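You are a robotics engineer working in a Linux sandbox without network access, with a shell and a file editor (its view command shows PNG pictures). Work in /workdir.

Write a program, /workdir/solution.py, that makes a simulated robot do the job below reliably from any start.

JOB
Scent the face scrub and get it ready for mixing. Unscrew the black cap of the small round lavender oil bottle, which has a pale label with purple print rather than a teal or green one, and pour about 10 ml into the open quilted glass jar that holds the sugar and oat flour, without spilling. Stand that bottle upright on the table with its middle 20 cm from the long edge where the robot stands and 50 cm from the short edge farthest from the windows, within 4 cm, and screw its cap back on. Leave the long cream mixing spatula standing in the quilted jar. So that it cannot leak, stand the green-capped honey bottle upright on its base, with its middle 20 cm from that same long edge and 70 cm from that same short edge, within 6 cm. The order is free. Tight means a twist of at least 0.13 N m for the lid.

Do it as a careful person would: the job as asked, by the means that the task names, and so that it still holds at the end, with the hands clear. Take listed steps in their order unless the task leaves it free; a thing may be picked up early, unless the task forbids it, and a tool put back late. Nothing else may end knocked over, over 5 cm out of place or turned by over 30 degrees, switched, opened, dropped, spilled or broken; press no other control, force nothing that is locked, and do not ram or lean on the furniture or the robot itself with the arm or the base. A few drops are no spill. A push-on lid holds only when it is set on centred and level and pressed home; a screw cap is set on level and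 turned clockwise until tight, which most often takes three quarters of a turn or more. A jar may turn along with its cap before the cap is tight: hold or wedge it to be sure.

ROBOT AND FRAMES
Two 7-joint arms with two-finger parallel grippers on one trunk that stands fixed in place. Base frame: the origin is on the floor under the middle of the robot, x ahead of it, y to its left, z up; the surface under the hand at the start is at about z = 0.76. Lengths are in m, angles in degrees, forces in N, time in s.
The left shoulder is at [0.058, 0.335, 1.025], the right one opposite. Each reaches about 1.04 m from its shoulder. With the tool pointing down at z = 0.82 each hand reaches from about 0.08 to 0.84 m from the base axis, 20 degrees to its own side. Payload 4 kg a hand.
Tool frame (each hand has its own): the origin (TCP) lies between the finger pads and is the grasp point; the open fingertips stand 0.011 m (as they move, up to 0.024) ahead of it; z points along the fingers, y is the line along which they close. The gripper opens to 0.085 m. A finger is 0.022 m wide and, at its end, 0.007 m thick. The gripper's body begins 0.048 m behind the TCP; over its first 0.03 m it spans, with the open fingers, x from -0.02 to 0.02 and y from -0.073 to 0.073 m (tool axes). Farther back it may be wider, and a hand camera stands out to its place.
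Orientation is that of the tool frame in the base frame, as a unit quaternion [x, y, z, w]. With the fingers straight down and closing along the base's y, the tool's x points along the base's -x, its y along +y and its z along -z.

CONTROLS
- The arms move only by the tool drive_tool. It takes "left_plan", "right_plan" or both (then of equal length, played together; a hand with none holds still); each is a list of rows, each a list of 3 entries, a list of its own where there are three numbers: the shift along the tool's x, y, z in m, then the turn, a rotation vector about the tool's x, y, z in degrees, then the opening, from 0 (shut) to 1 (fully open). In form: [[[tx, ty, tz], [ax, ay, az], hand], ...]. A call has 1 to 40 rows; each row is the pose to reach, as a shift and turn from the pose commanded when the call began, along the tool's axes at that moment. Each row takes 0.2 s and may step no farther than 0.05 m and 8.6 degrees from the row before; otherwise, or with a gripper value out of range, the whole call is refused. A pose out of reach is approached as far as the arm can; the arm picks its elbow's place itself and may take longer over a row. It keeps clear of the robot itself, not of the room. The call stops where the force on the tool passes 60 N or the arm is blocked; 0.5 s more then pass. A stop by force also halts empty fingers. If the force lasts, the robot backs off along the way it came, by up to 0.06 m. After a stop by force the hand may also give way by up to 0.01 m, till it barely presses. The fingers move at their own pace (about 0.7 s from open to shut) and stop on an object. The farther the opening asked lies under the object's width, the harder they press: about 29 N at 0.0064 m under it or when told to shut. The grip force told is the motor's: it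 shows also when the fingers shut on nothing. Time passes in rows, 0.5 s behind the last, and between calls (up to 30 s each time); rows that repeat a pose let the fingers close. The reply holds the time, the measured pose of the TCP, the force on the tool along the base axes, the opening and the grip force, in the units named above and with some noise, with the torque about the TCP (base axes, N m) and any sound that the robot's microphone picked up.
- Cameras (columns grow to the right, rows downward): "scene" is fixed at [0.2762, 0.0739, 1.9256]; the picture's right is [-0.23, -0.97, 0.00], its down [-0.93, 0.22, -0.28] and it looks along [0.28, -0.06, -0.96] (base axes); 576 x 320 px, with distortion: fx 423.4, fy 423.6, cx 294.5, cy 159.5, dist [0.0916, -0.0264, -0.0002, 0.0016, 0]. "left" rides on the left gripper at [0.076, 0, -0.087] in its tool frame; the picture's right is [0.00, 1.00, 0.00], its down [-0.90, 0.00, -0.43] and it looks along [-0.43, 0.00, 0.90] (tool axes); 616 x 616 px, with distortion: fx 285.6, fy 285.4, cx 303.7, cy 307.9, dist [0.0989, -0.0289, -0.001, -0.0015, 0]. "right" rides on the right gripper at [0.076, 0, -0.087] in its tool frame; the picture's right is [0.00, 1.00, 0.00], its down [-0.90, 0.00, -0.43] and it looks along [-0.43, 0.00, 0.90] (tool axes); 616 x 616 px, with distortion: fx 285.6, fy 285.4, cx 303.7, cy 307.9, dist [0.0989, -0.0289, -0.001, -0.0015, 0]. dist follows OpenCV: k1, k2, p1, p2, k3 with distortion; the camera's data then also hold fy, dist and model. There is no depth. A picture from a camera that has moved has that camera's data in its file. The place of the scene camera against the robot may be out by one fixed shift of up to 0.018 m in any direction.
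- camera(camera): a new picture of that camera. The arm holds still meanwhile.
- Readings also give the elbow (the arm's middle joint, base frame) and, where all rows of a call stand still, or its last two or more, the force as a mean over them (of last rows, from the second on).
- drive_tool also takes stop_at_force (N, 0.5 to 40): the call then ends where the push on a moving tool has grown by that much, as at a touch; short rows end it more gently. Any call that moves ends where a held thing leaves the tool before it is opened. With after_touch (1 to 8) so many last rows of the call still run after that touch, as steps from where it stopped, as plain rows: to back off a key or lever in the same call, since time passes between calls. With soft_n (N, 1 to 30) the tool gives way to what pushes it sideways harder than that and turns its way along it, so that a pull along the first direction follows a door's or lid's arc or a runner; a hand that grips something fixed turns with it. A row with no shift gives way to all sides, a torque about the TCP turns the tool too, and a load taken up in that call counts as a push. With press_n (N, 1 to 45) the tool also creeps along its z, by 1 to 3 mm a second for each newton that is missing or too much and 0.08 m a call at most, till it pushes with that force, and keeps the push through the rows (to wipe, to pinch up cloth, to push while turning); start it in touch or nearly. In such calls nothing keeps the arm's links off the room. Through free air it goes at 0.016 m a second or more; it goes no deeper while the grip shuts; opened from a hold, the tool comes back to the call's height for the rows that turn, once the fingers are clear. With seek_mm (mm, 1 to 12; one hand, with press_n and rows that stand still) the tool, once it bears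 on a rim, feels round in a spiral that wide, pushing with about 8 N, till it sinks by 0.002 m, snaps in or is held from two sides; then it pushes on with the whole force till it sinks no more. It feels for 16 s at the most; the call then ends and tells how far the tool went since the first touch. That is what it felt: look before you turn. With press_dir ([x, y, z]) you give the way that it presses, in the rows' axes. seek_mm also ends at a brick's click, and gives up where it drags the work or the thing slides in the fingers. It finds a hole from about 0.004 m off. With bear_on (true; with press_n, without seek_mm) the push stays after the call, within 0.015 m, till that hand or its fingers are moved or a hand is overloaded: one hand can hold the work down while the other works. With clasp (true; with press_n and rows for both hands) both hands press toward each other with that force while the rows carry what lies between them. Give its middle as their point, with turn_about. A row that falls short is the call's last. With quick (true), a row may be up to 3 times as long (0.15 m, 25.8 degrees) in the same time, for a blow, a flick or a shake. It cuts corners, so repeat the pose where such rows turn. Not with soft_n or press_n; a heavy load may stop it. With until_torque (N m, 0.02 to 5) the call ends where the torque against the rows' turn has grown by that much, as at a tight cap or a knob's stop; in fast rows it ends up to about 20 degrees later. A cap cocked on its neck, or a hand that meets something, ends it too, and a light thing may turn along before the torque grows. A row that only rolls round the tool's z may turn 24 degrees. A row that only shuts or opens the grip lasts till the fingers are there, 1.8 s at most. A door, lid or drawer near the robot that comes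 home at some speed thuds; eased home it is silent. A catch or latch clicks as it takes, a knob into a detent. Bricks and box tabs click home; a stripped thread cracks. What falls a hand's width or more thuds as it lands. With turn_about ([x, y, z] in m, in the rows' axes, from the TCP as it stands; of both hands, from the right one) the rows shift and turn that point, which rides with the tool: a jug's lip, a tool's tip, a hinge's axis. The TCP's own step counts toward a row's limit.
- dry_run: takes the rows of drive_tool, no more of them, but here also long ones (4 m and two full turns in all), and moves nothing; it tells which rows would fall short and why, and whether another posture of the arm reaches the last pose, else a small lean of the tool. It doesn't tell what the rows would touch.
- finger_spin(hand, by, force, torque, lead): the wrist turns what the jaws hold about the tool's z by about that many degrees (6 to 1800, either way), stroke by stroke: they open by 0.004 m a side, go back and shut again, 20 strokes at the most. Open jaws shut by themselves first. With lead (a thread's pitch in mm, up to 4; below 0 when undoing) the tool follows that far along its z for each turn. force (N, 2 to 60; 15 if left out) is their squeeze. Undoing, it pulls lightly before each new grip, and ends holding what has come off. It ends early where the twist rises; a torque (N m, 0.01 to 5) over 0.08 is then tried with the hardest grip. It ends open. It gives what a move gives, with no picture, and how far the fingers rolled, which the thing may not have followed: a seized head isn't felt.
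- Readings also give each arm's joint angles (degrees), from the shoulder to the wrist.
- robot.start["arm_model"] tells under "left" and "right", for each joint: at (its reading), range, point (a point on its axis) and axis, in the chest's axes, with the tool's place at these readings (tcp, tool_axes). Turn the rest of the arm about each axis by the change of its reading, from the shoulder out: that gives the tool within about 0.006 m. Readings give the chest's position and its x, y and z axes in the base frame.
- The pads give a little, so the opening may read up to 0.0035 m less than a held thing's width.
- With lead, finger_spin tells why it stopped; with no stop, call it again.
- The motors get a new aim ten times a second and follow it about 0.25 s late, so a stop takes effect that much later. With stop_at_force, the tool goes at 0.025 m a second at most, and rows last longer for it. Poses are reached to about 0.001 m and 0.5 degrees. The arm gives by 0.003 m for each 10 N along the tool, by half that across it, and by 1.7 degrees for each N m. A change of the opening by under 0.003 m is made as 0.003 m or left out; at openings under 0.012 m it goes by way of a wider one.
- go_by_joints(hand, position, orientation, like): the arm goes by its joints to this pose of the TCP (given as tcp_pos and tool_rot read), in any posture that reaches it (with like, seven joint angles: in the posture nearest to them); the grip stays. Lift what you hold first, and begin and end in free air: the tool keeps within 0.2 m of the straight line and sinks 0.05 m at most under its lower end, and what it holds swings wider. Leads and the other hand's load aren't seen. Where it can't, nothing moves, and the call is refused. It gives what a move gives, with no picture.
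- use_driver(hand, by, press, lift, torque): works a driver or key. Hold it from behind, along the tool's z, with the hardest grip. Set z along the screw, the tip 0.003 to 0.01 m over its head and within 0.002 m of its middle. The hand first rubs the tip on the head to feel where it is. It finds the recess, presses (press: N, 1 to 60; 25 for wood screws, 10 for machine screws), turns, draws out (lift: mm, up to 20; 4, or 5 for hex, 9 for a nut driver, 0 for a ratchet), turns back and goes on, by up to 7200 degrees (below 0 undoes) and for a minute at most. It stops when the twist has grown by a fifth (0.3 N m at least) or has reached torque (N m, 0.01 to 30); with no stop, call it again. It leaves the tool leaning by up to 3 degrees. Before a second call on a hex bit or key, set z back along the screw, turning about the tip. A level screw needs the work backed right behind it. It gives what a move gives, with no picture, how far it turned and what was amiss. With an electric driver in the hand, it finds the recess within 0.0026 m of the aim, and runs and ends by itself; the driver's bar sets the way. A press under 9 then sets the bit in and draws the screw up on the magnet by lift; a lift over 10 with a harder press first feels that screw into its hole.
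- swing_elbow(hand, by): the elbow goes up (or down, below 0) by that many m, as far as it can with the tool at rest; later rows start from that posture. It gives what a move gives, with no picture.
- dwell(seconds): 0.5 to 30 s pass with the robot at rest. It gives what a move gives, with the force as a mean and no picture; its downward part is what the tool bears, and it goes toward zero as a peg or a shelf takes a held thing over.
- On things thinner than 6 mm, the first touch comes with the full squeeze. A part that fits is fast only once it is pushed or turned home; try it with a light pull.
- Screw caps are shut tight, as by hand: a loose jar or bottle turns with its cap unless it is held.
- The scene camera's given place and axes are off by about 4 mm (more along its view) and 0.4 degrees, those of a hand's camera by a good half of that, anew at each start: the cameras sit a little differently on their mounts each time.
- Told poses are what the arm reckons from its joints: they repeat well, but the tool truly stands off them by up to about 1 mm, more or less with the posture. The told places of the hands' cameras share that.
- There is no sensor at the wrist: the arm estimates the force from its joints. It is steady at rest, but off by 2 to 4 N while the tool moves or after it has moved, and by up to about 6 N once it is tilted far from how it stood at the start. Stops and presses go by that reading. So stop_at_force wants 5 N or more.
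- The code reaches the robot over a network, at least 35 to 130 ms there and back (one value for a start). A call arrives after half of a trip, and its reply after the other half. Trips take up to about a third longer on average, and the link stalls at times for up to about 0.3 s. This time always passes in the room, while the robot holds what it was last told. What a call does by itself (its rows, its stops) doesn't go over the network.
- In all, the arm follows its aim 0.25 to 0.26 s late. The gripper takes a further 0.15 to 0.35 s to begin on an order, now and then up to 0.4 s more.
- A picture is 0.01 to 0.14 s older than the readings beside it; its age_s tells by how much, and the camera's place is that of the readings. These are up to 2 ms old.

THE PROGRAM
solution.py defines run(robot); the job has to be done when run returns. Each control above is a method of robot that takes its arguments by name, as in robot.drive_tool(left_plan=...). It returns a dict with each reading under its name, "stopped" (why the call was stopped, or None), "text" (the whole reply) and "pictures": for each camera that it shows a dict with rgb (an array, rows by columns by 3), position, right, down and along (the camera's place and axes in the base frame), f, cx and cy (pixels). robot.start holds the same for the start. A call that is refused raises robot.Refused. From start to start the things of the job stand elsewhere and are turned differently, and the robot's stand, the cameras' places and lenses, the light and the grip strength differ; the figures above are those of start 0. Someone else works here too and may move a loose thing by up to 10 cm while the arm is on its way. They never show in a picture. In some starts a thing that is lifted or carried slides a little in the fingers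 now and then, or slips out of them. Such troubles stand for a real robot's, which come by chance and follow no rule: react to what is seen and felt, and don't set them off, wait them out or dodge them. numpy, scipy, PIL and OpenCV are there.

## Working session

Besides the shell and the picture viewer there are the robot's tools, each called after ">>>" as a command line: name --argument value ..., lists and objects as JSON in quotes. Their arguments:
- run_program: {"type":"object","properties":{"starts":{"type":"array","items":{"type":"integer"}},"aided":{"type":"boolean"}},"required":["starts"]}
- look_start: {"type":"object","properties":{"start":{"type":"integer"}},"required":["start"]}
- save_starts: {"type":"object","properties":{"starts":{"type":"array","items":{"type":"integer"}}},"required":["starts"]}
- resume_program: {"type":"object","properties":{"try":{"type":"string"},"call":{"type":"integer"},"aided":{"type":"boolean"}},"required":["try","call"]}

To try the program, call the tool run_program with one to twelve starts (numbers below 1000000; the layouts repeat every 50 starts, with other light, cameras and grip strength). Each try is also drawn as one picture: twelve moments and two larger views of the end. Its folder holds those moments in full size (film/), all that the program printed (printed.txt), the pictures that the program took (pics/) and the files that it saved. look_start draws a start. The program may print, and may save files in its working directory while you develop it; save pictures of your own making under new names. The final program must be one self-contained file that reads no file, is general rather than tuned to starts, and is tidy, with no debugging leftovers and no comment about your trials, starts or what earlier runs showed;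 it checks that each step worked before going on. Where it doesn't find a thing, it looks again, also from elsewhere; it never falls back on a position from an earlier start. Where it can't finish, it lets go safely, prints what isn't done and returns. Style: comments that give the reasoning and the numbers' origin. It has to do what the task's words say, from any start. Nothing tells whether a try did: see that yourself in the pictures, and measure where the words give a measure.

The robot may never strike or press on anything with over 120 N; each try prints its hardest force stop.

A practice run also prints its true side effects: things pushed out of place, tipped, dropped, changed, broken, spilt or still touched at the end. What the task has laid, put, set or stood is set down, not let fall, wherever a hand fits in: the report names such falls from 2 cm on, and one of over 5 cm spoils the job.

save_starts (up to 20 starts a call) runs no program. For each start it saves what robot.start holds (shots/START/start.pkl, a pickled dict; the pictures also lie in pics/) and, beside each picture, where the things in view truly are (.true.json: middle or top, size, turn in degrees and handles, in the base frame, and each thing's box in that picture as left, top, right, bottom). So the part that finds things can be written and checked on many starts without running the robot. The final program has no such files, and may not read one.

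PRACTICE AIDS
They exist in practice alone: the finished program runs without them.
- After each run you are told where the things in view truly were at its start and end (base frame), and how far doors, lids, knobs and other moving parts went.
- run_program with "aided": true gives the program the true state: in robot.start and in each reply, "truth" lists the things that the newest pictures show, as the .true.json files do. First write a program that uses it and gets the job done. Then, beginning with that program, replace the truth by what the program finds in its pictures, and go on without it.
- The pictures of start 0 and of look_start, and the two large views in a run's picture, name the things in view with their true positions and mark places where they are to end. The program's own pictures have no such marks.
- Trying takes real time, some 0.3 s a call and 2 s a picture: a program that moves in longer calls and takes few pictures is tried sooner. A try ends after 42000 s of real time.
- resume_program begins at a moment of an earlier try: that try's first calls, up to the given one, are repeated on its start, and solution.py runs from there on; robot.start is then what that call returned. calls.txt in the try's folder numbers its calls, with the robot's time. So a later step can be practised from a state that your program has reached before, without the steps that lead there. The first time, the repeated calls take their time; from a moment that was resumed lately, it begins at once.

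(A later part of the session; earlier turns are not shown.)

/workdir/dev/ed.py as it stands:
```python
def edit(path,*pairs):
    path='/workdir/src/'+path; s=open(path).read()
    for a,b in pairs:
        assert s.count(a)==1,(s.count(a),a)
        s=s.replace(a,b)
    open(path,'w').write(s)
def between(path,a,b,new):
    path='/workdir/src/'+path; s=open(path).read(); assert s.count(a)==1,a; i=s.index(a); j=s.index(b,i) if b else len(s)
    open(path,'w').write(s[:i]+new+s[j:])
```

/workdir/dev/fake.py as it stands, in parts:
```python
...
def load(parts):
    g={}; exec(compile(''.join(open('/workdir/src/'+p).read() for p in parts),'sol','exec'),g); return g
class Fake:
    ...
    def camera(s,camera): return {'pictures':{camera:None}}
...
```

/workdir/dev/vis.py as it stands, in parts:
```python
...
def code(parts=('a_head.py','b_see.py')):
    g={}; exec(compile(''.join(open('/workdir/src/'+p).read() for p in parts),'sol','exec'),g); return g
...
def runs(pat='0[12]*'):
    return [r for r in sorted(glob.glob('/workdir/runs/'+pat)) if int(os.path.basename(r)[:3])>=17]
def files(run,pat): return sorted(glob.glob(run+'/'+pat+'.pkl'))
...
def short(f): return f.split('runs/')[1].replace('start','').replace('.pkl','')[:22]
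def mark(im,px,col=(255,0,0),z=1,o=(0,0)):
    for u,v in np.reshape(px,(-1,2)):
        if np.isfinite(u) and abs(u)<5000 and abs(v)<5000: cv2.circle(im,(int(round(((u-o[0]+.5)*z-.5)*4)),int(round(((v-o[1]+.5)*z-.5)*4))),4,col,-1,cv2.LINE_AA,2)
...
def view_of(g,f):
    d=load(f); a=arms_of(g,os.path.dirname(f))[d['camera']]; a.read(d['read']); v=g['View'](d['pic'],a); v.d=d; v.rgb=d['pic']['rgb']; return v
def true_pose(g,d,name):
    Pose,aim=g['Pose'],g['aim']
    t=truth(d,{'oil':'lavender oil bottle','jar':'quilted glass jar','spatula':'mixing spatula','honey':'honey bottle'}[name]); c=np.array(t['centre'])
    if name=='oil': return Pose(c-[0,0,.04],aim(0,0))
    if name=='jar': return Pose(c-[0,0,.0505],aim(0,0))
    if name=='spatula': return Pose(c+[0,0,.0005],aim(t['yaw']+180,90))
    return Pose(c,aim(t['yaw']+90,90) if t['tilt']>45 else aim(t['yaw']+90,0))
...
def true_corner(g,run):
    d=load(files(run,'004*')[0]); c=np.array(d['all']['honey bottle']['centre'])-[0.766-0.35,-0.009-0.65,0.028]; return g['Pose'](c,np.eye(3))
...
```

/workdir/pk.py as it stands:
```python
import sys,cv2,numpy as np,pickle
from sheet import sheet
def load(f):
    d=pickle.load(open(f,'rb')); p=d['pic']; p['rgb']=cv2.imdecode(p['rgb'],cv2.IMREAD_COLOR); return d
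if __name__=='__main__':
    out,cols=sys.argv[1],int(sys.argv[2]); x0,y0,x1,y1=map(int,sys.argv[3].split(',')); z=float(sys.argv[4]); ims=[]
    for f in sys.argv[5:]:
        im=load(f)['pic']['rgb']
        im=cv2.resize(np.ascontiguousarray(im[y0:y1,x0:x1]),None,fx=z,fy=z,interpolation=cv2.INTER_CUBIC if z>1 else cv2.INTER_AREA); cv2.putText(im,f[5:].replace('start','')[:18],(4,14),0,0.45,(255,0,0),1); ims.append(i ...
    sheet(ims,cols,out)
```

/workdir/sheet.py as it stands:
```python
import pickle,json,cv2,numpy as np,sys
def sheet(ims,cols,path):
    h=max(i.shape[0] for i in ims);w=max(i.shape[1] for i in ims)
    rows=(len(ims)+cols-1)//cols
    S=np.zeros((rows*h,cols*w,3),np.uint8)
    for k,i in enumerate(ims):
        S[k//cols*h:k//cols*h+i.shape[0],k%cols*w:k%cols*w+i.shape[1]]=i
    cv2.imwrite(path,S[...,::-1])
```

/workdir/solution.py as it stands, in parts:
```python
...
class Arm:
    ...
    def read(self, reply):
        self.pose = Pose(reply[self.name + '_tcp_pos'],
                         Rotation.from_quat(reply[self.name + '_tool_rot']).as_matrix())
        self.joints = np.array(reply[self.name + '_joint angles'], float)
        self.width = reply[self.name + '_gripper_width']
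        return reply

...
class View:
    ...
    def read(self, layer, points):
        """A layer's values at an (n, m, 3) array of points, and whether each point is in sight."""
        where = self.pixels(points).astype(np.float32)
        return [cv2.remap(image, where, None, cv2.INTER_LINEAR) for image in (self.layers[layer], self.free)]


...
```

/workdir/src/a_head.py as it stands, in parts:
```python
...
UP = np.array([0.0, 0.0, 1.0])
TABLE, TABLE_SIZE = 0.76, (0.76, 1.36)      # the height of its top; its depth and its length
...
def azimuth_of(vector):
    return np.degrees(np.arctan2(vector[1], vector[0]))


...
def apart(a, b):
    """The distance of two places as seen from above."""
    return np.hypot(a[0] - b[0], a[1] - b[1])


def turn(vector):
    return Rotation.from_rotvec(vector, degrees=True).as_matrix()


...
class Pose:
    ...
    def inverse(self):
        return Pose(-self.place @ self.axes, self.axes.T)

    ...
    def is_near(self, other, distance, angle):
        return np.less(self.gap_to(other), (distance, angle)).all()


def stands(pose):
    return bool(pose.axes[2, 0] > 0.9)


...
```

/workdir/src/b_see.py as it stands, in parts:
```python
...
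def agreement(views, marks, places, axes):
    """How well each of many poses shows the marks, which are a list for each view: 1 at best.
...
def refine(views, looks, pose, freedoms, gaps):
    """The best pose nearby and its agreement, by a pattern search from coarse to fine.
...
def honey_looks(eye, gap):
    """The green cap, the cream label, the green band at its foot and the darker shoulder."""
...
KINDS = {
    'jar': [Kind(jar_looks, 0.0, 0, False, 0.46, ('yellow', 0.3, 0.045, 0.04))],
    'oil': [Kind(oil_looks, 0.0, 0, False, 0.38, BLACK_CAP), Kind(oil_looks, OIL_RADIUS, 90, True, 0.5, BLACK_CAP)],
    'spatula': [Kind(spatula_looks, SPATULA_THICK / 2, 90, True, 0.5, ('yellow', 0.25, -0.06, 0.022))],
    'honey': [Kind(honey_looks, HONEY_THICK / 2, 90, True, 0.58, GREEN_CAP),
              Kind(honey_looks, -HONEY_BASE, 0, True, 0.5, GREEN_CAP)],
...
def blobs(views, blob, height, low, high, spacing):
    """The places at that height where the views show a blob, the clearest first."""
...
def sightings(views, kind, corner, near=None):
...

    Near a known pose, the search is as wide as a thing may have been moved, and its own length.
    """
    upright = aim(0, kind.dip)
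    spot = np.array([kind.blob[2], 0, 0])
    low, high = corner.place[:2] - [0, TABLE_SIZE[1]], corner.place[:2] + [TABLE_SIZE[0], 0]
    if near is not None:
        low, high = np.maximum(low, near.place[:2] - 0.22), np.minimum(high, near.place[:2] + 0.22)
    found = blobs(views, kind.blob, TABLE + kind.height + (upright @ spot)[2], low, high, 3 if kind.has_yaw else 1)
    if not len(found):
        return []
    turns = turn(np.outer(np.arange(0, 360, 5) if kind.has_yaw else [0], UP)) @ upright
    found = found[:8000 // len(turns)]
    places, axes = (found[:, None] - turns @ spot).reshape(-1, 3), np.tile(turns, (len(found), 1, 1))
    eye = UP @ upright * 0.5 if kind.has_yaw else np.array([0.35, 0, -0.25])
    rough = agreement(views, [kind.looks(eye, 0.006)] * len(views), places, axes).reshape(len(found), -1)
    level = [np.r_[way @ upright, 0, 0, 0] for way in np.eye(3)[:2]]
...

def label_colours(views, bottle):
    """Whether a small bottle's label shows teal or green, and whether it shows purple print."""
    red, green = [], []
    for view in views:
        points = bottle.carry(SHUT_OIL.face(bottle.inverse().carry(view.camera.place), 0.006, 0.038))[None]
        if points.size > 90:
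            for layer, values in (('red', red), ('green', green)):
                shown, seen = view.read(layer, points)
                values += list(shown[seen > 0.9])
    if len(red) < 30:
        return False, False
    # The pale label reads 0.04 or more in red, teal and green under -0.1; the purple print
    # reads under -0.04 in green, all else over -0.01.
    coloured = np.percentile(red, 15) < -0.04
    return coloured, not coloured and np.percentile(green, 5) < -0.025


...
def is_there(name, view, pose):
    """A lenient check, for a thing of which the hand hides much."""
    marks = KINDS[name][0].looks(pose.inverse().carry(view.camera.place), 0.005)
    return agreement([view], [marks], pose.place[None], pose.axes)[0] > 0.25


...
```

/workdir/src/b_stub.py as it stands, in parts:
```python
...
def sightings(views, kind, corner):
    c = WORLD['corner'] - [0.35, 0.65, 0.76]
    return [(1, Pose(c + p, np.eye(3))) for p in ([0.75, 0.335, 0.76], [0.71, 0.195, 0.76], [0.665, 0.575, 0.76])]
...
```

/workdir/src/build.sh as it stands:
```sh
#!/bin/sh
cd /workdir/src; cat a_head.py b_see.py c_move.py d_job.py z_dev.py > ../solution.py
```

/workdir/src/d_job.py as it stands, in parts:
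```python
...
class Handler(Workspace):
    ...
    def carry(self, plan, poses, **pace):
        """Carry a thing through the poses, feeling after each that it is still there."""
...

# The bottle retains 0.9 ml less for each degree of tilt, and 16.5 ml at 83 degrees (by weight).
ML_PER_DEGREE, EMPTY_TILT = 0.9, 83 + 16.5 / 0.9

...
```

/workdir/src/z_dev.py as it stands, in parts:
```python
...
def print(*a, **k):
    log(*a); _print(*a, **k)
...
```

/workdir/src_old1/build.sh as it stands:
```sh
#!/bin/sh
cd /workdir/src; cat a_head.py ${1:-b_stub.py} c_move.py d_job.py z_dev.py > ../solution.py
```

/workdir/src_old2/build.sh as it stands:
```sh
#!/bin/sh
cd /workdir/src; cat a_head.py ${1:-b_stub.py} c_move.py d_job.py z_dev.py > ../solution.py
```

```bash
cd /workdir; grep -B1 "IS_THERE ('honey', False\|NONE" runs/023_start[09]/log.txt | cut -c1-200; python pk.py v/a.png 4 0,0,616,616 0.62 $(grep -h -B1 "IS_THERE ('honey', False\|NONE" runs/023_start0/log.txt | grep -o "[0-9]*_[a-z_]*_[lr] " | sed 's#^#runs/023_start0/#;s# $#.pkl#') $(grep -h -B1 "NONE" runs/023_start9/log.txt | grep -o "[0-9]*_[a-z_]*_[lr] " | sed 's#^#runs/023_start9/#;s# $#.pkl#')
```

```text
runs/023_start0/log.txt-#135 pic 044_take_l lav[0.554,0.152,0.8] y-97 t0 qui[0.611,-0.207,0.811] y60 t0 mix[0.605,-0.211,0.856] y38 t95 hon[0.554,-0.05,0.788] y-5 t90
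runs/023_start0/log.txt:    IS_THERE ('honey', False) 0.0s
--
runs/023_start0/log.txt-#142 pic 047_take_l lav[0.554,0.152,0.8] y-97 t0 qui[0.611,-0.207,0.811] y60 t0 mix[0.604,-0.212,0.855] y37 t96 hon[0.554,-0.05,0.788] y-5 t90
runs/023_start0/log.txt:    IS_THERE ('honey', False) 0.0s
--
runs/023_start0/log.txt-#158 pic 054_shift_bottle_l lav[0.554,0.152,0.8] y-97 t0 qui[0.611,-0.207,0.811] y60 t0 mix[0.603,-0.21,0.855] y23 t96 hon[0.555,-0.049,0.849] y-73 t0
runs/023_start0/log.txt:    FIND honey n1 NONE 0.4s
--
runs/023_start9/log.txt-#174 pic 058_shift_bottle_r lav[0.504,0.201,0.8] y-97 t0 qui[0.519,-0.154,0.811] y-109 t0 mix[0.523,-0.152,0.856] y120 t91 hon[0.504,0.0,0.849] y-122 t0
runs/023_start9/log.txt:    FIND honey n1 NONE 0.1s
```

View /workdir/v/a.png

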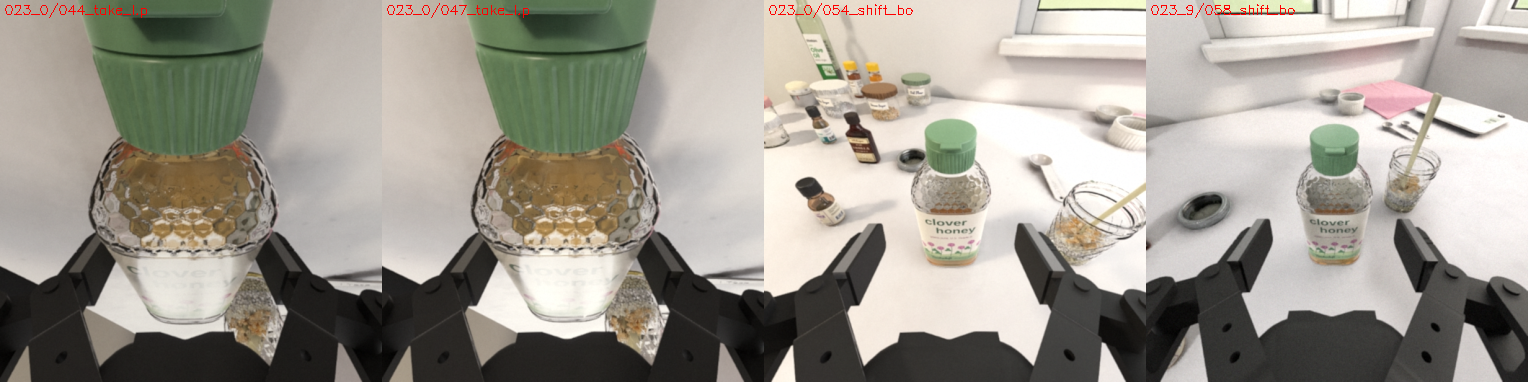

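```bash
cd /workdir; cat > t.py <<'EOF'
from dev.vis import *
g=code(); globals().update(g)
for r in runs('023*')+runs('01[89]*'):
    C=None
    for f in files(r,'*'):
        d=load(f); t=[x for x in d['truth'] or [] if x['name']=='honey bottle']
        if not t or d['stack'][0] not in('shift_bottle','take','shift_honey','look_from'): continue
        v=view_of(g,f); P=true_pose(g,d,'honey'); dist=np.linalg.norm(P.place-v.camera.place)
        if not (stands(P) or dist<0.14): continue
        if stands(P) and (v.camera.place-P.place)@P.axes[:,2]>0: P=P*Pose([0,0,0],turn([180,0,0]))
        gap=0.002 if stands(P) else 0.005
        m=honey_looks(P.inverse().carry(v.camera.place),gap)
        C=C or true_corner(g,r)
        s=[round(x[0],2) for x in sightings([v],KINDS['honey'][1],C,P)[:2]] if stands(P) else ''
        print(short(f),'%d d%.2f'%(stands(P),dist),'%.2f'%agreement([v],[m],P.place[None],P.axes)[0],[round(float(agreement([v],[[k]],P.place[None],P.axes)[0]),2) for k in m],*s)
EOF
python t.py
```

```text
023_0/038_take_r 0 d0.12 0.39 [0.83, 0.91, 0.48, 0.83, 0.0, 0.84]
023_0/044_take_l 0 d0.11 0.23 [0.85, 0.9, -0.1, 0.91, 0.0, 0.83]
023_0/047_take_l 0 d0.11 0.23 [0.85, 0.87, -0.1, 0.91, 0.0, 0.81]
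023_0/054_shift_bottle 1 d0.20 0.70 [0.88, 0.91, 0.41, 0.91, 0.6, 0.74] 0.31 0.27
023_0/055_look_from_r 1 d0.32 0.66 [0.9, 0.91, 0.29, 0.91, 0.5, 0.87] 0.53 0.24
023_0/056_look_from_l 1 d0.32 0.53 [0.81, 0.9, 0.21, 0.91, 0.25, 0.88] 0.53 0.08
023_0/057_look_from_l 1 d0.35 0.63 [0.78, 0.87, 0.29, 0.91, 0.48, 0.84] 0.65 0.13
023_0/058_look_from_r 1 d0.31 0.65 [0.91, 0.9, 0.41, 0.91, 0.4, 0.89] 0.4 0.13
023_1/039_take_l 0 d0.13 0.37 [0.89, 0.82, 0.34, 0.79, 0.0, 0.87]
023_1/045_take_r 0 d0.12 0.44 [0.84, 0.91, 0.76, 0.9, 0.0, 0.9]
023_1/052_shift_bottle 1 d0.22 0.58 [0.74, 0.89, 0.12, 0.91, 0.58, 0.68] 0.63 0.3
023_1/053_look_from_l 1 d0.35 0.45 [0.31, 0.86, 0.33, 0.91, 0.19, 0.86] 0.54 0.15
023_1/054_look_from_r 1 d0.30 0.38 [0.67, 0.88, 0.44, 0.91, 0.0, 0.79] 0.4 0.11
023_2/039_take_r 0 d0.12 0.39 [0.91, 0.82, 0.42, 0.84, 0.0, 0.89]
023_2/045_take_r 0 d0.11 0.36 [0.85, 0.89, 0.22, 0.91, 0.0, 0.88]
023_2/052_shift_bottle 1 d0.21 0.63 [0.86, 0.88, 0.13, 0.91, 0.65, 0.73] 0.58 0.37
023_2/053_look_from_l 1 d0.35 0.67 [0.78, 0.91, 0.41, 0.91, 0.52, 0.82] 0.65 0.14
023_2/054_look_from_r 1 d0.30 0.40 [0.74, 0.9, 0.53, 0.91, 0.0, 0.86] 0.41 0.17
023_9/045_take_r 0 d0.12 0.41 [0.9, 0.91, 0.59, 0.81, 0.0, 0.88]
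023_9/051_take_r 0 d0.12 0.41 [0.85, 0.87, 0.53, 0.89, 0.0, 0.88]
023_9/058_shift_bottle 1 d0.21 0.73 [0.83, 0.86, 0.37, 0.91, 0.74, 0.76] 0.39 0.05
023_9/059_look_from_r 1 d0.32 0.54 [0.76, 0.91, 0.17, 0.91, 0.33, 0.84] 0.3 0.22
023_9/060_look_from_l 1 d0.32 0.64 [0.69, 0.9, 0.26, 0.91, 0.53, 0.9] 0.34 0.13
023_9/061_look_from_l 1 d0.36 0.65 [0.53, 0.87, 0.27, 0.91, 0.67, 0.82] 0.23 0.14
023_9/062_look_from_r 1 d0.31 0.37 [0.91, 0.9, 0.21, 0.91, 0.0, 0.85] 0.4 0.13
018_1/036_take_l 0 d0.13 0.36 [0.89, 0.81, 0.28, 0.82, 0.0, 0.85]
018_1/050_take_r 0 d0.12 0.43 [0.83, 0.91, 0.76, 0.9, 0.0, 0.89]
018_1/057_shift_honey_ 1 d0.21 0.59 [0.73, 0.89, 0.15, 0.91, 0.57, 0.7] 0.54 0.33
018_3/044_take_r 0 d0.12 0.40 [0.89, 0.89, 0.46, 0.81, 0.0, 0.86]
018_3/050_take_r 0 d0.11 0.38 [0.85, 0.9, 0.3, 0.91, 0.0, 0.82]
018_3/057_shift_honey_ 1 d0.21 0.59 [0.91, 0.89, 0.1, 0.91, 0.56, 0.65] 0.64 0.36Traceback (most recent call last):
  File "/workdir/t.py", line 7, in <module>
    if not t or d['stack'][0] not in('shift_bottle','take','shift_honey','look_from'): continue
                ~~~~~~~~~~^^^
IndexError: list index out of range
```

```bash
cd /workdir; python - <<'EOF'
from dev.ed import *
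between('b_see.py','    found = blobs(views, kind.blob','def label_colours','''    lies = kind.dip != 0
    found = blobs(views, kind.blob, TABLE + kind.height + (upright @ spot)[2], low, high, 3 if lies else 1)
    if not len(found):
        return []
    turns = turn(np.outer(np.arange(0, 360, 5) if lies else [0], UP)) @ upright
    found = found[:8000 // len(turns)]
    places, axes = (found[:, None] - turns @ spot).reshape(-1, 3), np.tile(turns, (len(found), 1, 1))
    eye = UP @ upright * 0.5 if lies else np.array([0.35, 0, -0.25])       # above, or above and in front
    rough = agreement(views, [kind.looks(eye, 0.006)] * len(views), places, axes).reshape(len(found), -1)
    level = [np.r_[way @ upright, 0, 0, 0] for way in np.eye(3)[:2]]
    freedoms = level + [np.r_[0, 0, 0, 600 * UP @ upright]] * kind.has_yaw     # 1 mm at 0.1 m is 0.6 degrees
    yaws = (0, 60, -60) if kind.has_yaw and not lies else (0,)
    tried, results = [], []
    for index in np.argsort(-rough.max(axis=1))[:300]:
        best = index * len(turns) + rough[index].argmax()
        pose = Pose(places[best], axes[best])
        if len(tried) < 8 // len(yaws) + 1 and not any(pose.is_near(other, 0.02, 30) for other in tried):
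            tried.append(pose)
            results += [refine(views, kind.looks, Pose(pose.place, turn(UP * yaw) @ pose.axes), freedoms,
                               (0.005, 0.003, 0.002)) for yaw in yaws]
    results.sort(key=lambda result: -result[0])
    return [(score, pose) for index, (score, pose) in enumerate(results)
            if all(apart(pose.place, better.place) > 0.025 for _, better in results[:index])]


''')
edit('b_see.py',("""    marks = KINDS[name][0].looks(pose.inverse().carry(view.camera.place), 0.005)
    return agreement([view], [marks]""","""    marks = KINDS[name][0].looks(pose.inverse().carry(view.camera.place), 0.005)
    return agreement([view], [[mark for mark in marks if len(mark.inner)]]"""))
edit('d_job.py',("16.5 ml at 83 degrees (by weight).\nML_PER_DEGREE, EMPTY_TILT = 0.9, 83 + 16.5 / 0.9","15.5 ml at 85 degrees (by weight).\nML_PER_DEGREE, EMPTY_TILT = 0.9, 85 + 15.5 / 0.9"))
EOF
cat > t.py <<'EOF'
from dev.vis import *
g=code(); globals().update(g)
def sc(name,v,P):
    m=KINDS[name][0].looks(P.inverse().carry(v.camera.place),0.005); return '%.2f'%agreement([v],[[k for k in m if len(k.inner)]],P.place[None],P.axes)[0]
for r in runs('023*'):
    C=true_corner(g,r)
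    for f in files(r,'*'):
        d=load(f); t=[x for x in d['truth'] or [] if x['name']=='honey bottle']
        if not t or d['stack'][0] not in('shift_bottle','take','shift_honey','look_from'): continue
        v=view_of(g,f); P=true_pose(g,d,'honey'); dist=np.linalg.norm(P.place-v.camera.place)
        if stands(P):
            s=sightings([v],KINDS['honey'][1],C,P); print(short(f),'%.2f e%d y%d'%(s[0][0],1000*apart(s[0][1].place,P.place),(azimuth_of(s[0][1].axes[:,1])-azimuth_of(P.axes[:,1])+90)%180-90),end=' | ')
        elif dist<0.14: print('\n',short(f),sc('honey',v,P),[sc('honey',v,P*Pose(s,np.eye(3))) for s in ([.02,0,0],[-.02,0,0],[.04,0,0],[-.04,0,0],[0,.02,0])])
EOF
python t.py
```

```text
 023_0/038_take_r 0.39 ['0.21', '0.25', '0.07', '0.20', '0.12']

 023_0/044_take_l 0.41 ['0.45', '0.30', '0.18', '0.09', '0.27']

 023_0/047_take_l 0.40 ['0.44', '0.29', '0.18', '0.09', '0.26']
023_0/054_shift_bottle 0.70 e0 y1 | 023_0/055_look_from_r 0.66 e0 y-4 | 023_0/056_look_from_l 0.54 e1 y0 | 023_0/057_look_from_l 0.65 e1 y-4 | 023_0/058_look_from_r 0.64 e0 y0 | 
 023_1/039_take_l 0.37 ['0.26', '0.16', '0.06', '0.14', '0.16']

 023_1/045_take_r 0.86 ['0.68', '0.68', '0.06', '0.35', '0.34']
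023_1/052_shift_bottle 0.64 e3 y-4 | 023_1/053_look_from_l 0.59 e2 y1 | 023_1/054_look_from_r 0.40 e2 y-12 | 
 023_2/039_take_r 0.39 ['0.22', '0.26', '0.05', '0.16', '0.15']

 023_2/045_take_r 0.69 ['0.60', '0.49', '0.18', '0.21', '0.31']
023_2/052_shift_bottle 0.67 e1 y-11 | 023_2/053_look_from_l 0.68 e0 y2 | 023_2/054_look_from_r 0.41 e1 y-1 | 
 023_9/045_take_r 0.41 ['0.30', '0.18', '0.06', '0.17', '0.18']

 023_9/051_take_r 0.79 ['0.62', '0.62', '0.06', '0.32', '0.42']
023_9/058_shift_bottle 0.75 e1 y0 | 023_9/059_look_from_r 0.56 e2 y-9 | 023_9/060_look_from_l 0.67 e1 y-1 | 023_9/061_look_from_l 0.70 e1 y0 | 023_9/062_look_from_r 0.40 e1 y86 | 
```

```bash
cd /workdir; src/build.sh; python -c "import ast;ast.parse(open('solution.py').read())"
```

```text
(no output)
```

>>> run_program --starts '[3,4,5,10,11,16,17,21,23,29,33,36]' --aided true

```text
start 3: the program ran to its end; ended at 353 s after 154 calls; force stops 0; side effects: none; picture: runs/024_start3/film.png
truly, at the start (base frame, m): lavender oil bottle middle [0.735, 0.315, 0.8], turned -80.0 degrees; quilted glass jar middle [0.918, -0.058, 0.811], turned 26.0 degrees; mixing spatula middle [0.482, -0.22, 0.762], turned 73.0 degrees; honey bottle middle [0.716, 0.041, 0.788], turned -66.0 degrees; vanilla cap middle [0.66, 0.245, 0.858], turned -78.0 degrees; large measuring spoon middle [0.715, -0.142, 0.769], turned 20.0 degrees; vanilla extract bottle middle [0.66, 0.245, 0.811], turned -78.0 degrees
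truly, at the end (base frame, m): lavender oil bottle middle [0.5, 0.195, 0.8], turned -97.0 degrees; quilted glass jar middle [0.918, -0.058, 0.811], turned 26.0 degrees; white table top [0.7, 0.0, 0.76], turned -90.0 degrees; honey bottle middle [0.499, -0.002, 0.849], turned 2.0 degrees; lid middle [0.5, 0.195, 0.835], turned 172.0 degrees; vanilla cap middle [0.66, 0.245, 0.858], turned -78.0 degrees; lid middle [0.7, 0.385, 0.834], turned -105.0 degrees; tea tree oil bottle middle [0.7, 0.385, 0.8], turned -105.0 degrees; kitchen scale tare button middle [0.589, -0.63, 0.779], slid to -0.0 (shut 0.0, open 0.002); vanilla extract bottle middle [0.66, 0.245, 0.811], turned -78.0 degrees; small measuring spoon middle [0.691, -0.399, 0.765], turned -2.0 degrees; kitchen scale middle [0.675, -0.575, 0.769], turned -90.0 degrees
truly, parts that move: honey flip lid turns from 0 (shut) to 165 (open) degrees: 0 at the start, 0 to 0 on the way, -0 at the end; kitchen scale tare button slides from 0 (shut) to 2 (open) mm: -0 at the start, -0 to -0 on the way, -0 at the end

start 4: the program ran to its end; ended at 341 s after 162 calls; force stops 0; side effects: none; picture: runs/024_start4/film.png
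truly, at the start (base frame, m): lavender oil bottle middle [0.735, 0.315, 0.8], turned -80.0 degrees; quilted glass jar middle [0.895, -0.016, 0.811], turned 180.0 degrees; mixing spatula middle [0.53, -0.178, 0.762], turned 110.0 degrees; honey bottle middle [0.716, 0.041, 0.788], turned -66.0 degrees; vanilla cap middle [0.66, 0.245, 0.858], turned -78.0 degrees
truly, at the end (base frame, m): lavender oil bottle middle [0.505, 0.199, 0.8], turned -98.0 degrees; quilted glass jar middle [0.895, -0.016, 0.811], turned 180.0 degrees; white table top [0.7, 0.0, 0.76], turned -90.0 degrees; mixing spatula middle [0.902, -0.013, 0.857], turned -145.0 degrees; honey bottle middle [0.505, 0.0, 0.849], turned 3.0 degrees; lid middle [0.505, 0.199, 0.835], turned 173.0 degrees; gift jar lid middle [0.655, 0.5, 0.811], turned -90.0 degrees; vanilla cap middle [0.66, 0.245, 0.858], turned -78.0 degrees; lid middle [0.7, 0.385, 0.834], turned -105.0 degrees; lid middle [0.615, 0.625, 0.834], turned -70.0 degrees; small gift jar middle [0.655, 0.5, 0.788], turned -90.0 degrees; tea tree oil bottle middle [0.7, 0.385, 0.8], turned -105.0 degrees; eucalyptus oil bottle middle [0.615, 0.625, 0.8], turned -70.0 degrees; kitchen scale tare button middle [0.589, -0.63, 0.779], slid to -0.0 (shut 0.0, open 0.002); vanilla extract bottle middle [0.66, 0.245, 0.811], turned -78.0 degrees; small measuring spoon middle [0.691, -0.399, 0.765], turned -2.0 degrees
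truly, parts that move: honey flip lid turns from 0 (shut) to 165 (open) degrees: 0 at the start, 0 to 0 on the way, -0 at the end; kitchen scale tare button slides from 0 (shut) to 2 (open) mm: -0 at the start, -0 to -0 on the way, -0 at the end

start 5: the program ran to its end; ended at 386 s after 177 calls; force stops 0; side effects: none; picture: runs/024_start5/film.png
truly, at the start (base frame, m): lavender oil bottle middle [0.785, 0.365, 0.8], turned -80.0 degrees; quilted glass jar middle [0.944, -0.022, 0.811], turned 40.0 degrees; mixing spatula middle [0.638, -0.091, 0.762], turned -103.0 degrees; honey bottle middle [0.766, 0.091, 0.788], turned -66.0 degrees
truly, at the end (base frame, m): lavender oil bottle middle [0.554, 0.25, 0.8], turned -97.0 degrees; quilted glass jar middle [0.944, -0.022, 0.811], turned 40.0 degrees; white table top [0.75, 0.05, 0.76], turned -90.0 degrees; mixing spatula middle [0.948, -0.024, 0.856], turned 117.0 degrees; honey bottle middle [0.554, 0.056, 0.849], turned 3.0 degrees; lid middle [0.554, 0.25, 0.834], turned 173.0 degrees; vanilla cap middle [0.71, 0.295, 0.858], turned -78.0 degrees; honey flip lid middle [0.554, 0.055, 0.947], turned to -0.0 degrees (shut 0.0, open 165.0); kitchen scale tare button middle [0.639, -0.58, 0.779], slid to -0.0 (shut 0.0, open 0.002); honey cap middle [0.554, 0.056, 0.934], turned 3.0 degrees; lid middle [0.75, 0.435, 0.834], turned -105.0 degrees; gift jar lid middle [0.705, 0.55, 0.811], turned -90.0 degrees; vanilla extract bottle middle [0.71, 0.295, 0.811], turned -78.0 degrees; lid middle [0.665, 0.675, 0.834], turned -70.0 degrees; small gift jar middle [0.705, 0.55, 0.788], turned -90.0 degrees
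truly, parts that move: kitchen scale tare button slides from 0 (shut) to 2 (open) mm: -0 at the start, -0 to -0 on the way, -0 at the end; honey flip lid turns from 0 (shut) to 165 (open) degrees: 0 at the start, 0 to 0 on the way, -0 at the end
Trying to stand the spatula in the jar: the spatula slipped out of the fingers.

start 10: the program ran to its end; ended at 385 s after 185 calls; force stops 0; side effects: none; picture: runs/024_start10/film.png
truly, at the start (base frame, m): lavender oil bottle middle [0.735, 0.265, 0.8], turned -80.0 degrees; quilted glass jar middle [0.652, -0.312, 0.811], turned 21.0 degrees; mixing spatula middle [0.507, -0.216, 0.762], turned -36.0 degrees; honey bottle middle [0.716, -0.009, 0.788], turned -66.0 degrees; vanilla cap middle [0.66, 0.195, 0.858], turned -78.0 degrees; vanilla extract bottle middle [0.66, 0.195, 0.811], turned -78.0 degrees; lid middle [0.7, 0.335, 0.834], turned -105.0 degrees; lid middle [0.735, 0.265, 0.834], turned -80.0 degrees; metal screw band middle [0.685, 0.099, 0.768], turned -60.0 degrees; flat metal lid middle [0.685, 0.098, 0.761], turned -76.0 degrees
truly, at the end (base frame, m): lavender oil bottle middle [0.501, 0.15, 0.8], turned -96.0 degrees; quilted glass jar middle [0.652, -0.312, 0.811], turned 21.0 degrees; white table top [0.7, -0.05, 0.76], turned -90.0 degrees; mixing spatula middle [0.656, -0.308, 0.857], turned -157.0 degrees; honey bottle middle [0.502, -0.048, 0.849], turned 7.0 degrees; lid middle [0.615, 0.575, 0.834], turned -70.0 degrees; gift jar lid middle [0.655, 0.45, 0.811], turned -90.0 degrees; lid middle [0.501, 0.15, 0.835], turned 167.0 degrees; lid middle [0.7, 0.335, 0.834], turned -105.0 degrees; eucalyptus oil bottle middle [0.615, 0.575,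 0.8], turned -70.0 degrees; small gift jar middle [0.655, 0.45, 0.788], turned -90.0 degrees; vanilla cap middle [0.66, 0.195, 0.858], turned -78.0 degrees; honey flip lid middle [0.502, -0.049, 0.947], turned to -0.0 degrees (shut 0.0, open 165.0); honey cap middle [0.502, -0.048, 0.934], turned 7.0 degrees; tea tree oil bottle middle [0.7, 0.335, 0.8], turned -105.0 degrees; small measuring spoon middle [0.691, -0.449, 0.765], turned -2.0 degrees
truly, parts that move: honey flip lid turns from 0 (shut) to 165 (open) degrees: 0 at the start, 0 to 0 on the way, -0 at the end; kitchen scale tare button slides from 0 (shut) to 2 (open) mm: -0 at the start, -0 to -0 on the way, -0 at the end

start 11: the program ran to its end; ended at 860 s after 379 calls; force stops 0; side effects: none; picture: runs/024_start11/film.png
truly, at the start (base frame, m): lavender oil bottle middle [0.735, 0.265, 0.8], turned -80.0 degrees; quilted glass jar middle [0.846, -0.165, 0.811], turned 131.0 degrees; mixing spatula middle [0.826, -0.334, 0.762], turned 79.0 degrees; honey bottle middle [0.716, -0.009, 0.788], turned -66.0 degrees; vanilla cap middle [0.66, 0.195, 0.858], turned -78.0 degrees; vanilla extract bottle middle [0.66, 0.195, 0.811], turned -78.0 degrees; lid middle [0.7, 0.335, 0.834], turned -105.0 degrees; lid middle [0.735, 0.265, 0.834], turned -80.0 degrees
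truly, at the end (base frame, m): lavender oil bottle middle [0.503, 0.149, 0.8], turned -96.0 degrees; quilted glass jar middle [0.846, -0.165, 0.811], turned 131.0 degrees; white table top [0.7, -0.05, 0.76], turned -90.0 degrees; mixing spatula middle [0.833, -0.335, 0.762], turned 90.0 degrees; honey bottle middle [0.504, -0.049, 0.849], turned -2.0 degrees; lid middle [0.615, 0.575, 0.834], turned -70.0 degrees; gift jar lid middle [0.655, 0.45, 0.811], turned -90.0 degrees; lid middle [0.503, 0.149, 0.835], turned 172.0 degrees; lid middle [0.7, 0.335, 0.834], turned -105.0 degrees; eucalyptus oil bottle middle [0.615, 0.575, 0.8], turned -70.0 degrees; small gift jar middle [0.655, 0.45, 0.788], turned -90.0 degrees; vanilla cap middle [0.66, 0.195, 0.858], turned -78.0 degrees; honey flip lid middle [0.504, -0.05, 0.947], turned to -0.0 degrees (shut 0.0, open 165.0); honey cap middle [0.504, -0.049, 0.934], turned -2.0 degrees; tea tree oil bottle middle [0.7, 0.335, 0.8], turned -105.0 degrees; small measuring spoon middle [0.691, -0.449, 0.765], turned -2.0 degrees
truly, parts that move: honey flip lid turns from 0 (shut) to 165 (open) degrees: 0 at the start, 0 to 0 on the way, -0 at the end; kitchen scale tare button slides from 0 (shut) to 2 (open) mm: -0 at the start, -0 to -0 on the way, -0 at the end
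Trying to stand the spatula in the jar: the spatula was not between the fingers in six approaches.
Trying to stand the spatula in the jar: the spatula was not between the fingers in six approaches.
Trying to stand the spatula in the jar: the spatula was not between the fingers in six approaches.
Not done: stand the spatula in the jar.

start 16: the program ran to its end; ended at 356 s after 165 calls; force stops 0; side effects: none; picture: runs/024_start16/film.png
truly, at the start (base frame, m): lavender oil bottle middle [0.735, 0.265, 0.8], turned -80.0 degrees; quilted glass jar middle [0.711, -0.099, 0.811], turned -90.0 degrees; mixing spatula middle [0.548, -0.294, 0.762], turned 161.0 degrees; honey bottle middle [0.716, -0.009, 0.788], turned -66.0 degrees
truly, at the end (base frame, m): lavender oil bottle middle [0.499, 0.146, 0.8], turned -97.0 degrees; quilted glass jar middle [0.711, -0.099, 0.811], turned -90.0 degrees; white table top [0.7, -0.05, 0.76], turned -90.0 degrees; mixing spatula middle [0.714, -0.099, 0.856], turned -135.0 degrees; honey bottle middle [0.5, -0.053, 0.849], turned -2.0 degrees; gift jar lid middle [0.655, 0.45, 0.811], turned -90.0 degrees; lid middle [0.499, 0.146, 0.835], turned 173.0 degrees; lid middle [0.7, 0.335, 0.834], turned -105.0 degrees; small gift jar middle [0.655, 0.45, 0.788], turned -90.0 degrees; honey flip lid middle [0.5, -0.054, 0.947], turned to -0.0 degrees (shut 0.0, open 165.0); vanilla cap middle [0.66, 0.195, 0.858], turned -78.0 degrees; honey cap middle [0.5, -0.053, 0.934], turned -2.0 degrees; tea tree oil bottle middle [0.7, 0.335, 0.8], turned -105.0 degrees; small measuring spoon middle [0.691, -0.449, 0.765], turned -2.0 degrees; medium measuring spoon middle [0.709, -0.4, 0.766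], turned 7.0 degrees; kitchen scale tare button middle [0.589, -0.68, 0.779], slid to -0.0 (shut 0.0, open 0.002)
truly, parts that move: honey flip lid turns from 0 (shut) to 165 (open) degrees: 0 at the start, 0 to 0 on the way, -0 at the end; kitchen scale tare button slides from 0 (shut) to 2 (open) mm: -0 at the start, -0 to -0 on the way, -0 at the end

start 17: the program ran to its end; ended at 384 s after 178 calls; force stops 0; side effects: none; picture: runs/024_start17/film.png
truly, at the start (base frame, m): lavender oil bottle middle [0.685, 0.365, 0.8], turned -80.0 degrees; quilted glass jar middle [0.829, 0.083, 0.811], turned -25.0 degrees; mixing spatula middle [0.84, -0.133, 0.762], turned -134.0 degrees; honey bottle middle [0.666, 0.091, 0.788], turned -66.0 degrees; vanilla cap middle [0.61, 0.295, 0.858], turned -78.0 degrees; vanilla extract bottle middle [0.61, 0.295, 0.811], turned -78.0 degrees; lid middle [0.685, 0.365, 0.834], turned -80.0 degrees; lid middle [0.65, 0.435, 0.834], turned -105.0 degrees; metal screw band middle [0.635, 0.198, 0.768], turned -60.0 degrees; tea tree oil bottle middle [0.65, 0.435, 0.8], turned -105.0 degrees; flat metal lid middle [0.635, 0.198, 0.761], turned -76.0 degrees; gift jar lid middle [0.605, 0.55, 0.811], turned -90.0 degrees; small gift jar middle [0.605, 0.55, 0.788], turned -90.0 degrees
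truly, at the end (base frame, m): lavender oil bottle middle [0.456, 0.249, 0.8], turned -98.0 degrees; quilted glass jar middle [0.829, 0.083, 0.811], turned -26.0 degrees; white table top [0.65, 0.05, 0.76], turned -90.0 degrees; mixing spatula middle [0.835, 0.083, 0.856], turned 150.0 degrees; honey bottle middle [0.455, 0.051, 0.849], turned 9.0 degrees; lid middle [0.456, 0.249, 0.835], turned 170.0 degrees; vanilla cap middle [0.61, 0.295, 0.858], turned -78.0 degrees; lid middle [0.65, 0.435, 0.834], turned -105.0 degrees; gift jar lid middle [0.605, 0.55, 0.811], turned -90.0 degrees; vanilla extract bottle middle [0.61, 0.295, 0.811], turned -78.0 degrees; kitchen scale tare button middle [0.539, -0.58, 0.779], slid to -0.0 (shut 0.0, open 0.002); tea tree oil bottle middle [0.65, 0.435, 0.8], turned -105.0 degrees; small gift jar middle [0.605, 0.55, 0.788], turned -90.0 degrees; kitchen scale middle [0.625, -0.525, 0.769], turned -90.0 degrees; honey flip lid middle [0.455, 0.05, 0.947], turned to -0.0 degrees (shut 0.0, open 165.0); honey cap middle [0.455, 0.051, 0.934], turned 9.0 degrees
truly, parts that move: kitchen scale tare button slides from 0 (shut) to 2 (open) mm: -0 at the start, -0 to -0 on the way, -0 at the end; honey flip lid turns from 0 (shut) to 165 (open) degrees: 0 at the start, 0 to 0 on the way, -0 at the end

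start 21: the program ran to its end; ended at 392 s after 180 calls; force stops 0; side effects: none; picture: runs/024_start21/film.png
truly, at the start (base frame, m): lavender oil bottle middle [0.785, 0.315, 0.8], turned -80.0 degrees; quilted glass jar middle [0.611, -0.127, 0.811], turned 170.0 degrees; mixing spatula middle [0.632, -0.277, 0.762], turned -83.0 degrees; honey bottle middle [0.766, 0.041, 0.788], turned -66.0 degrees; vanilla cap middle [0.71, 0.245, 0.858], turned -78.0 degrees
truly, at the end (base frame, m): lavender oil bottle middle [0.552, 0.196, 0.8], turned -97.0 degrees; quilted glass jar middle [0.611, -0.127, 0.811], turned 170.0 degrees; white table top [0.75, 0.0, 0.76], turned -90.0 degrees; mixing spatula middle [0.612, -0.126, 0.857], turned 5.0 degrees; honey bottle middle [0.524, -0.002, 0.849], turned -56.0 degrees; lid middle [0.552, 0.196, 0.835], turned 174.0 degrees; gift jar lid middle [0.705, 0.5, 0.811], turned -90.0 degrees; lid middle [0.665, 0.625, 0.834], turned -70.0 degrees; vanilla cap middle [0.71, 0.245, 0.858], turned -78.0 degrees; lid middle [0.75, 0.385, 0.834], turned -105.0 degrees; small gift jar middle [0.705, 0.5, 0.788], turned -90.0 degrees; eucalyptus oil bottle middle [0.665, 0.625, 0.8], turned -70.0 degrees; kitchen scale tare button middle [0.639, -0.63, 0.779], slid to -0.0 (shut 0.0, open 0.002)
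truly, parts that move: honey flip lid turns from 0 (shut) to 165 (open) degrees: 0 at the start, 0 to 0 on the way, -0 at the end; kitchen scale tare button slides from 0 (shut) to 2 (open) mm: -0 at the start, -0 to -0 on the way, -0 at the end

start 23: the program ran to its end; ended at 365 s after 174 calls; force stops 0; side effects: none; picture: runs/024_start23/film.png
truly, at the start (base frame, m): lavender oil bottle middle [0.735, 0.365, 0.8], turned -80.0 degrees; quilted glass jar middle [0.541, -0.094, 0.811], turned -28.0 degrees; white table top [0.7, 0.05, 0.76], turned -90.0 degrees; mixing spatula middle [0.465, -0.276, 0.762], turned 1.0 degrees; honey bottle middle [0.716, 0.091, 0.788], turned -66.0 degrees; large measuring spoon middle [0.715, -0.092, 0.769], turned 20.0 degrees
truly, at the end (base frame, m): lavender oil bottle middle [0.502, 0.249, 0.8], turned -99.0 degrees; quilted glass jar middle [0.541, -0.094, 0.811], turned -28.0 degrees; white table top [0.7, 0.05, 0.76], turned -90.0 degrees; mixing spatula middle [0.542, -0.089, 0.855], turned -83.0 degrees; honey bottle middle [0.505, 0.05, 0.849], turned -68.0 degrees; lid middle [0.502, 0.249, 0.835], turned 172.0 degrees; vanilla cap middle [0.66, 0.295, 0.858], turned -78.0 degrees; lid middle [0.7, 0.435, 0.834], turned -105.0 degrees; gift jar lid middle [0.655, 0.55, 0.811], turned -90.0 degrees; kitchen scale tare button middle [0.589, -0.58, 0.779], slid to -0.0 (shut 0.0, open 0.002); vanilla extract bottle middle [0.66, 0.295, 0.811], turned -78.0 degrees; honey flip lid middle [0.504, 0.05, 0.947], turned to -0.0 degrees (shut 0.0, open 165.0); honey cap middle [0.505, 0.05, 0.934], turned -68.0 degrees; lid middle [0.615, 0.675, 0.834], turned -70.0 degrees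; tea tree oil bottle middle [0.7, 0.435, 0.8], turned -105.0 degrees; small gift jar middle [0.655, 0.55, 0.788], turned -90.0 degrees
truly, parts that move: honey flip lid turns from 0 (shut) to 165 (open) degrees: 0 at the start, 0 to 0 on the way, -0 at the end; kitchen scale tare button slides from 0 (shut) to 2 (open) mm: -0 at the start, -0 to -0 on the way, -0 at the end

start 29: the program ran to its end; ended at 355 s after 155 calls; force stops 0; side effects: none; picture: runs/024_start29/film.png
truly, at the start (base frame, m): lavender oil bottle middle [0.735, 0.315, 0.8], turned -80.0 degrees; quilted glass jar middle [0.872, 0.089, 0.811], turned 8.0 degrees; mixing spatula middle [0.609, -0.242, 0.762], turned 180.0 degrees; honey bottle middle [0.716, 0.041, 0.788], turned -66.0 degrees
truly, at the end (base frame, m): lavender oil bottle middle [0.501, 0.199, 0.8], turned -97.0 degrees; quilted glass jar middle [0.872, 0.089, 0.811], turned 8.0 degrees; white table top [0.7, 0.0, 0.76], turned -90.0 degrees; mixing spatula middle [0.872, 0.087, 0.856], turned 50.0 degrees; honey bottle middle [0.498, 0.0, 0.849], turned 2.0 degrees; lid middle [0.501, 0.199, 0.835], turned 173.0 degrees; gift jar lid middle [0.655, 0.5, 0.811], turned -90.0 degrees; vanilla cap middle [0.66, 0.245, 0.858], turned -78.0 degrees; lid middle [0.7, 0.385, 0.834], turned -105.0 degrees; tea tree oil bottle middle [0.7, 0.385, 0.8], turned -105.0 degrees; kitchen scale tare button middle [0.589, -0.63, 0.779], slid to -0.0 (shut 0.0, open 0.002); vanilla extract bottle middle [0.66, 0.245, 0.811], turned -78.0 degrees; small measuring spoon middle [0.691, -0.399, 0.765], turned -2.0 degrees; kitchen scale middle [0.675, -0.575, 0.769], turned -90.0 degrees
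truly, parts that move: honey flip lid turns from 0 (shut) to 165 (open) degrees: 0 at the start, 0 to 0 on the way, -0 at the end; kitchen scale tare button slides from 0 (shut) to 2 (open) mm: -0 at the start, -0 to -0 on the way, -0 at the end

start 33: the program ran to its end; ended at 366 s after 172 calls; force stops 0; side effects: none; picture: runs/024_start33/film.png
truly, at the start (base frame, m): lavender oil bottle middle [0.785, 0.365, 0.8], turned -80.0 degrees; quilted glass jar middle [0.93, 0.081, 0.811], turned -35.0 degrees; mixing spatula middle [0.7, -0.192, 0.762], turned 166.0 degrees; honey bottle middle [0.766, 0.091, 0.788], turned -66.0 degrees
truly, at the end (base frame, m): lavender oil bottle middle [0.55, 0.248, 0.8], turned -97.0 degrees; quilted glass jar middle [0.93, 0.081, 0.811], turned -35.0 degrees; white table top [0.75, 0.05, 0.76], turned -90.0 degrees; mixing spatula middle [0.937, 0.081, 0.856], turned -162.0 degrees; honey bottle middle [0.55, 0.051, 0.849], turned 3.0 degrees; lid middle [0.55, 0.248, 0.835], turned 169.0 degrees; vanilla cap middle [0.71, 0.295, 0.858], turned -78.0 degrees; kitchen scale tare button middle [0.639, -0.58, 0.779], slid to -0.0 (shut 0.0, open 0.002); honey flip lid middle [0.55, 0.05, 0.947], turned to -0.0 degrees (shut 0.0, open 165.0); lid middle [0.75, 0.435, 0.834], turned -105.0 degrees; gift jar lid middle [0.705, 0.55, 0.811], turned -90.0 degrees; honey cap middle [0.55, 0.051, 0.934], turned 3.0 degrees; vanilla extract bottle middle [0.71, 0.295, 0.811], turned -78.0 degrees; lid middle [0.665, 0.675, 0.834], turned -70.0 degrees; small gift jar middle [0.705, 0.55, 0.788], turned -90.0 degrees
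truly, parts that move: kitchen scale tare button slides from 0 (shut) to 2 (open) mm: -0 at the start, -0 to -0 on the way, -0 at the end; honey flip lid turns from 0 (shut) to 165 (open) degrees: 0 at the start, 0 to 0 on the way, -0 at the end

start 36: the program ran to its end; ended at 418 s after 189 calls; force stops 0; side effects: none; picture: runs/024_start36/film.png
truly, at the start (base frame, m): lavender oil bottle middle [0.785, 0.315, 0.8], turned -80.0 degrees; quilted glass jar middle [0.775, -0.266, 0.811], turned 154.0 degrees; white table top [0.75, 0.0, 0.76], turned -90.0 degrees; mixing spatula middle [0.931, -0.192, 0.762], turned -27.0 degrees; honey bottle middle [0.766, 0.041, 0.788], turned -66.0 degrees; vanilla cap middle [0.71, 0.245, 0.858], turned -78.0 degrees
truly, at the end (base frame, m): lavender oil bottle middle [0.554, 0.202, 0.8], turned -97.0 degrees; quilted glass jar middle [0.775, -0.266, 0.811], turned 154.0 degrees; white table top [0.75, 0.0, 0.76], turned -90.0 degrees; mixing spatula middle [0.776, -0.263, 0.857], turned -47.0 degrees; honey bottle middle [0.553, 0.003, 0.849], turned 0.0 degrees; lid middle [0.554, 0.202, 0.834], turned 173.0 degrees; gift jar lid middle [0.705, 0.5, 0.811], turned -90.0 degrees; lid middle [0.665, 0.625, 0.834], turned -70.0 degrees; vanilla cap middle [0.71, 0.245, 0.858], turned -78.0 degrees; lid middle [0.75, 0.385, 0.834], turned -105.0 degrees; small gift jar middle [0.705, 0.5, 0.788], turned -90.0 degrees; kitchen scale tare button middle [0.639, -0.63, 0.779], slid to -0.0 (shut 0.0, open 0.002); eucalyptus oil bottle middle [0.665, 0.625, 0.8], turned -70.0 degrees
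truly, parts that move: kitchen scale tare button slides from 0 (shut) to 2 (open) mm: -0 at the start, -0 to -0 on the way, -0 at the end; honey flip lid turns from 0 (shut) to 165 (open) degrees: 0 at the start, 0 to 0 on the way, -0 at the end
```

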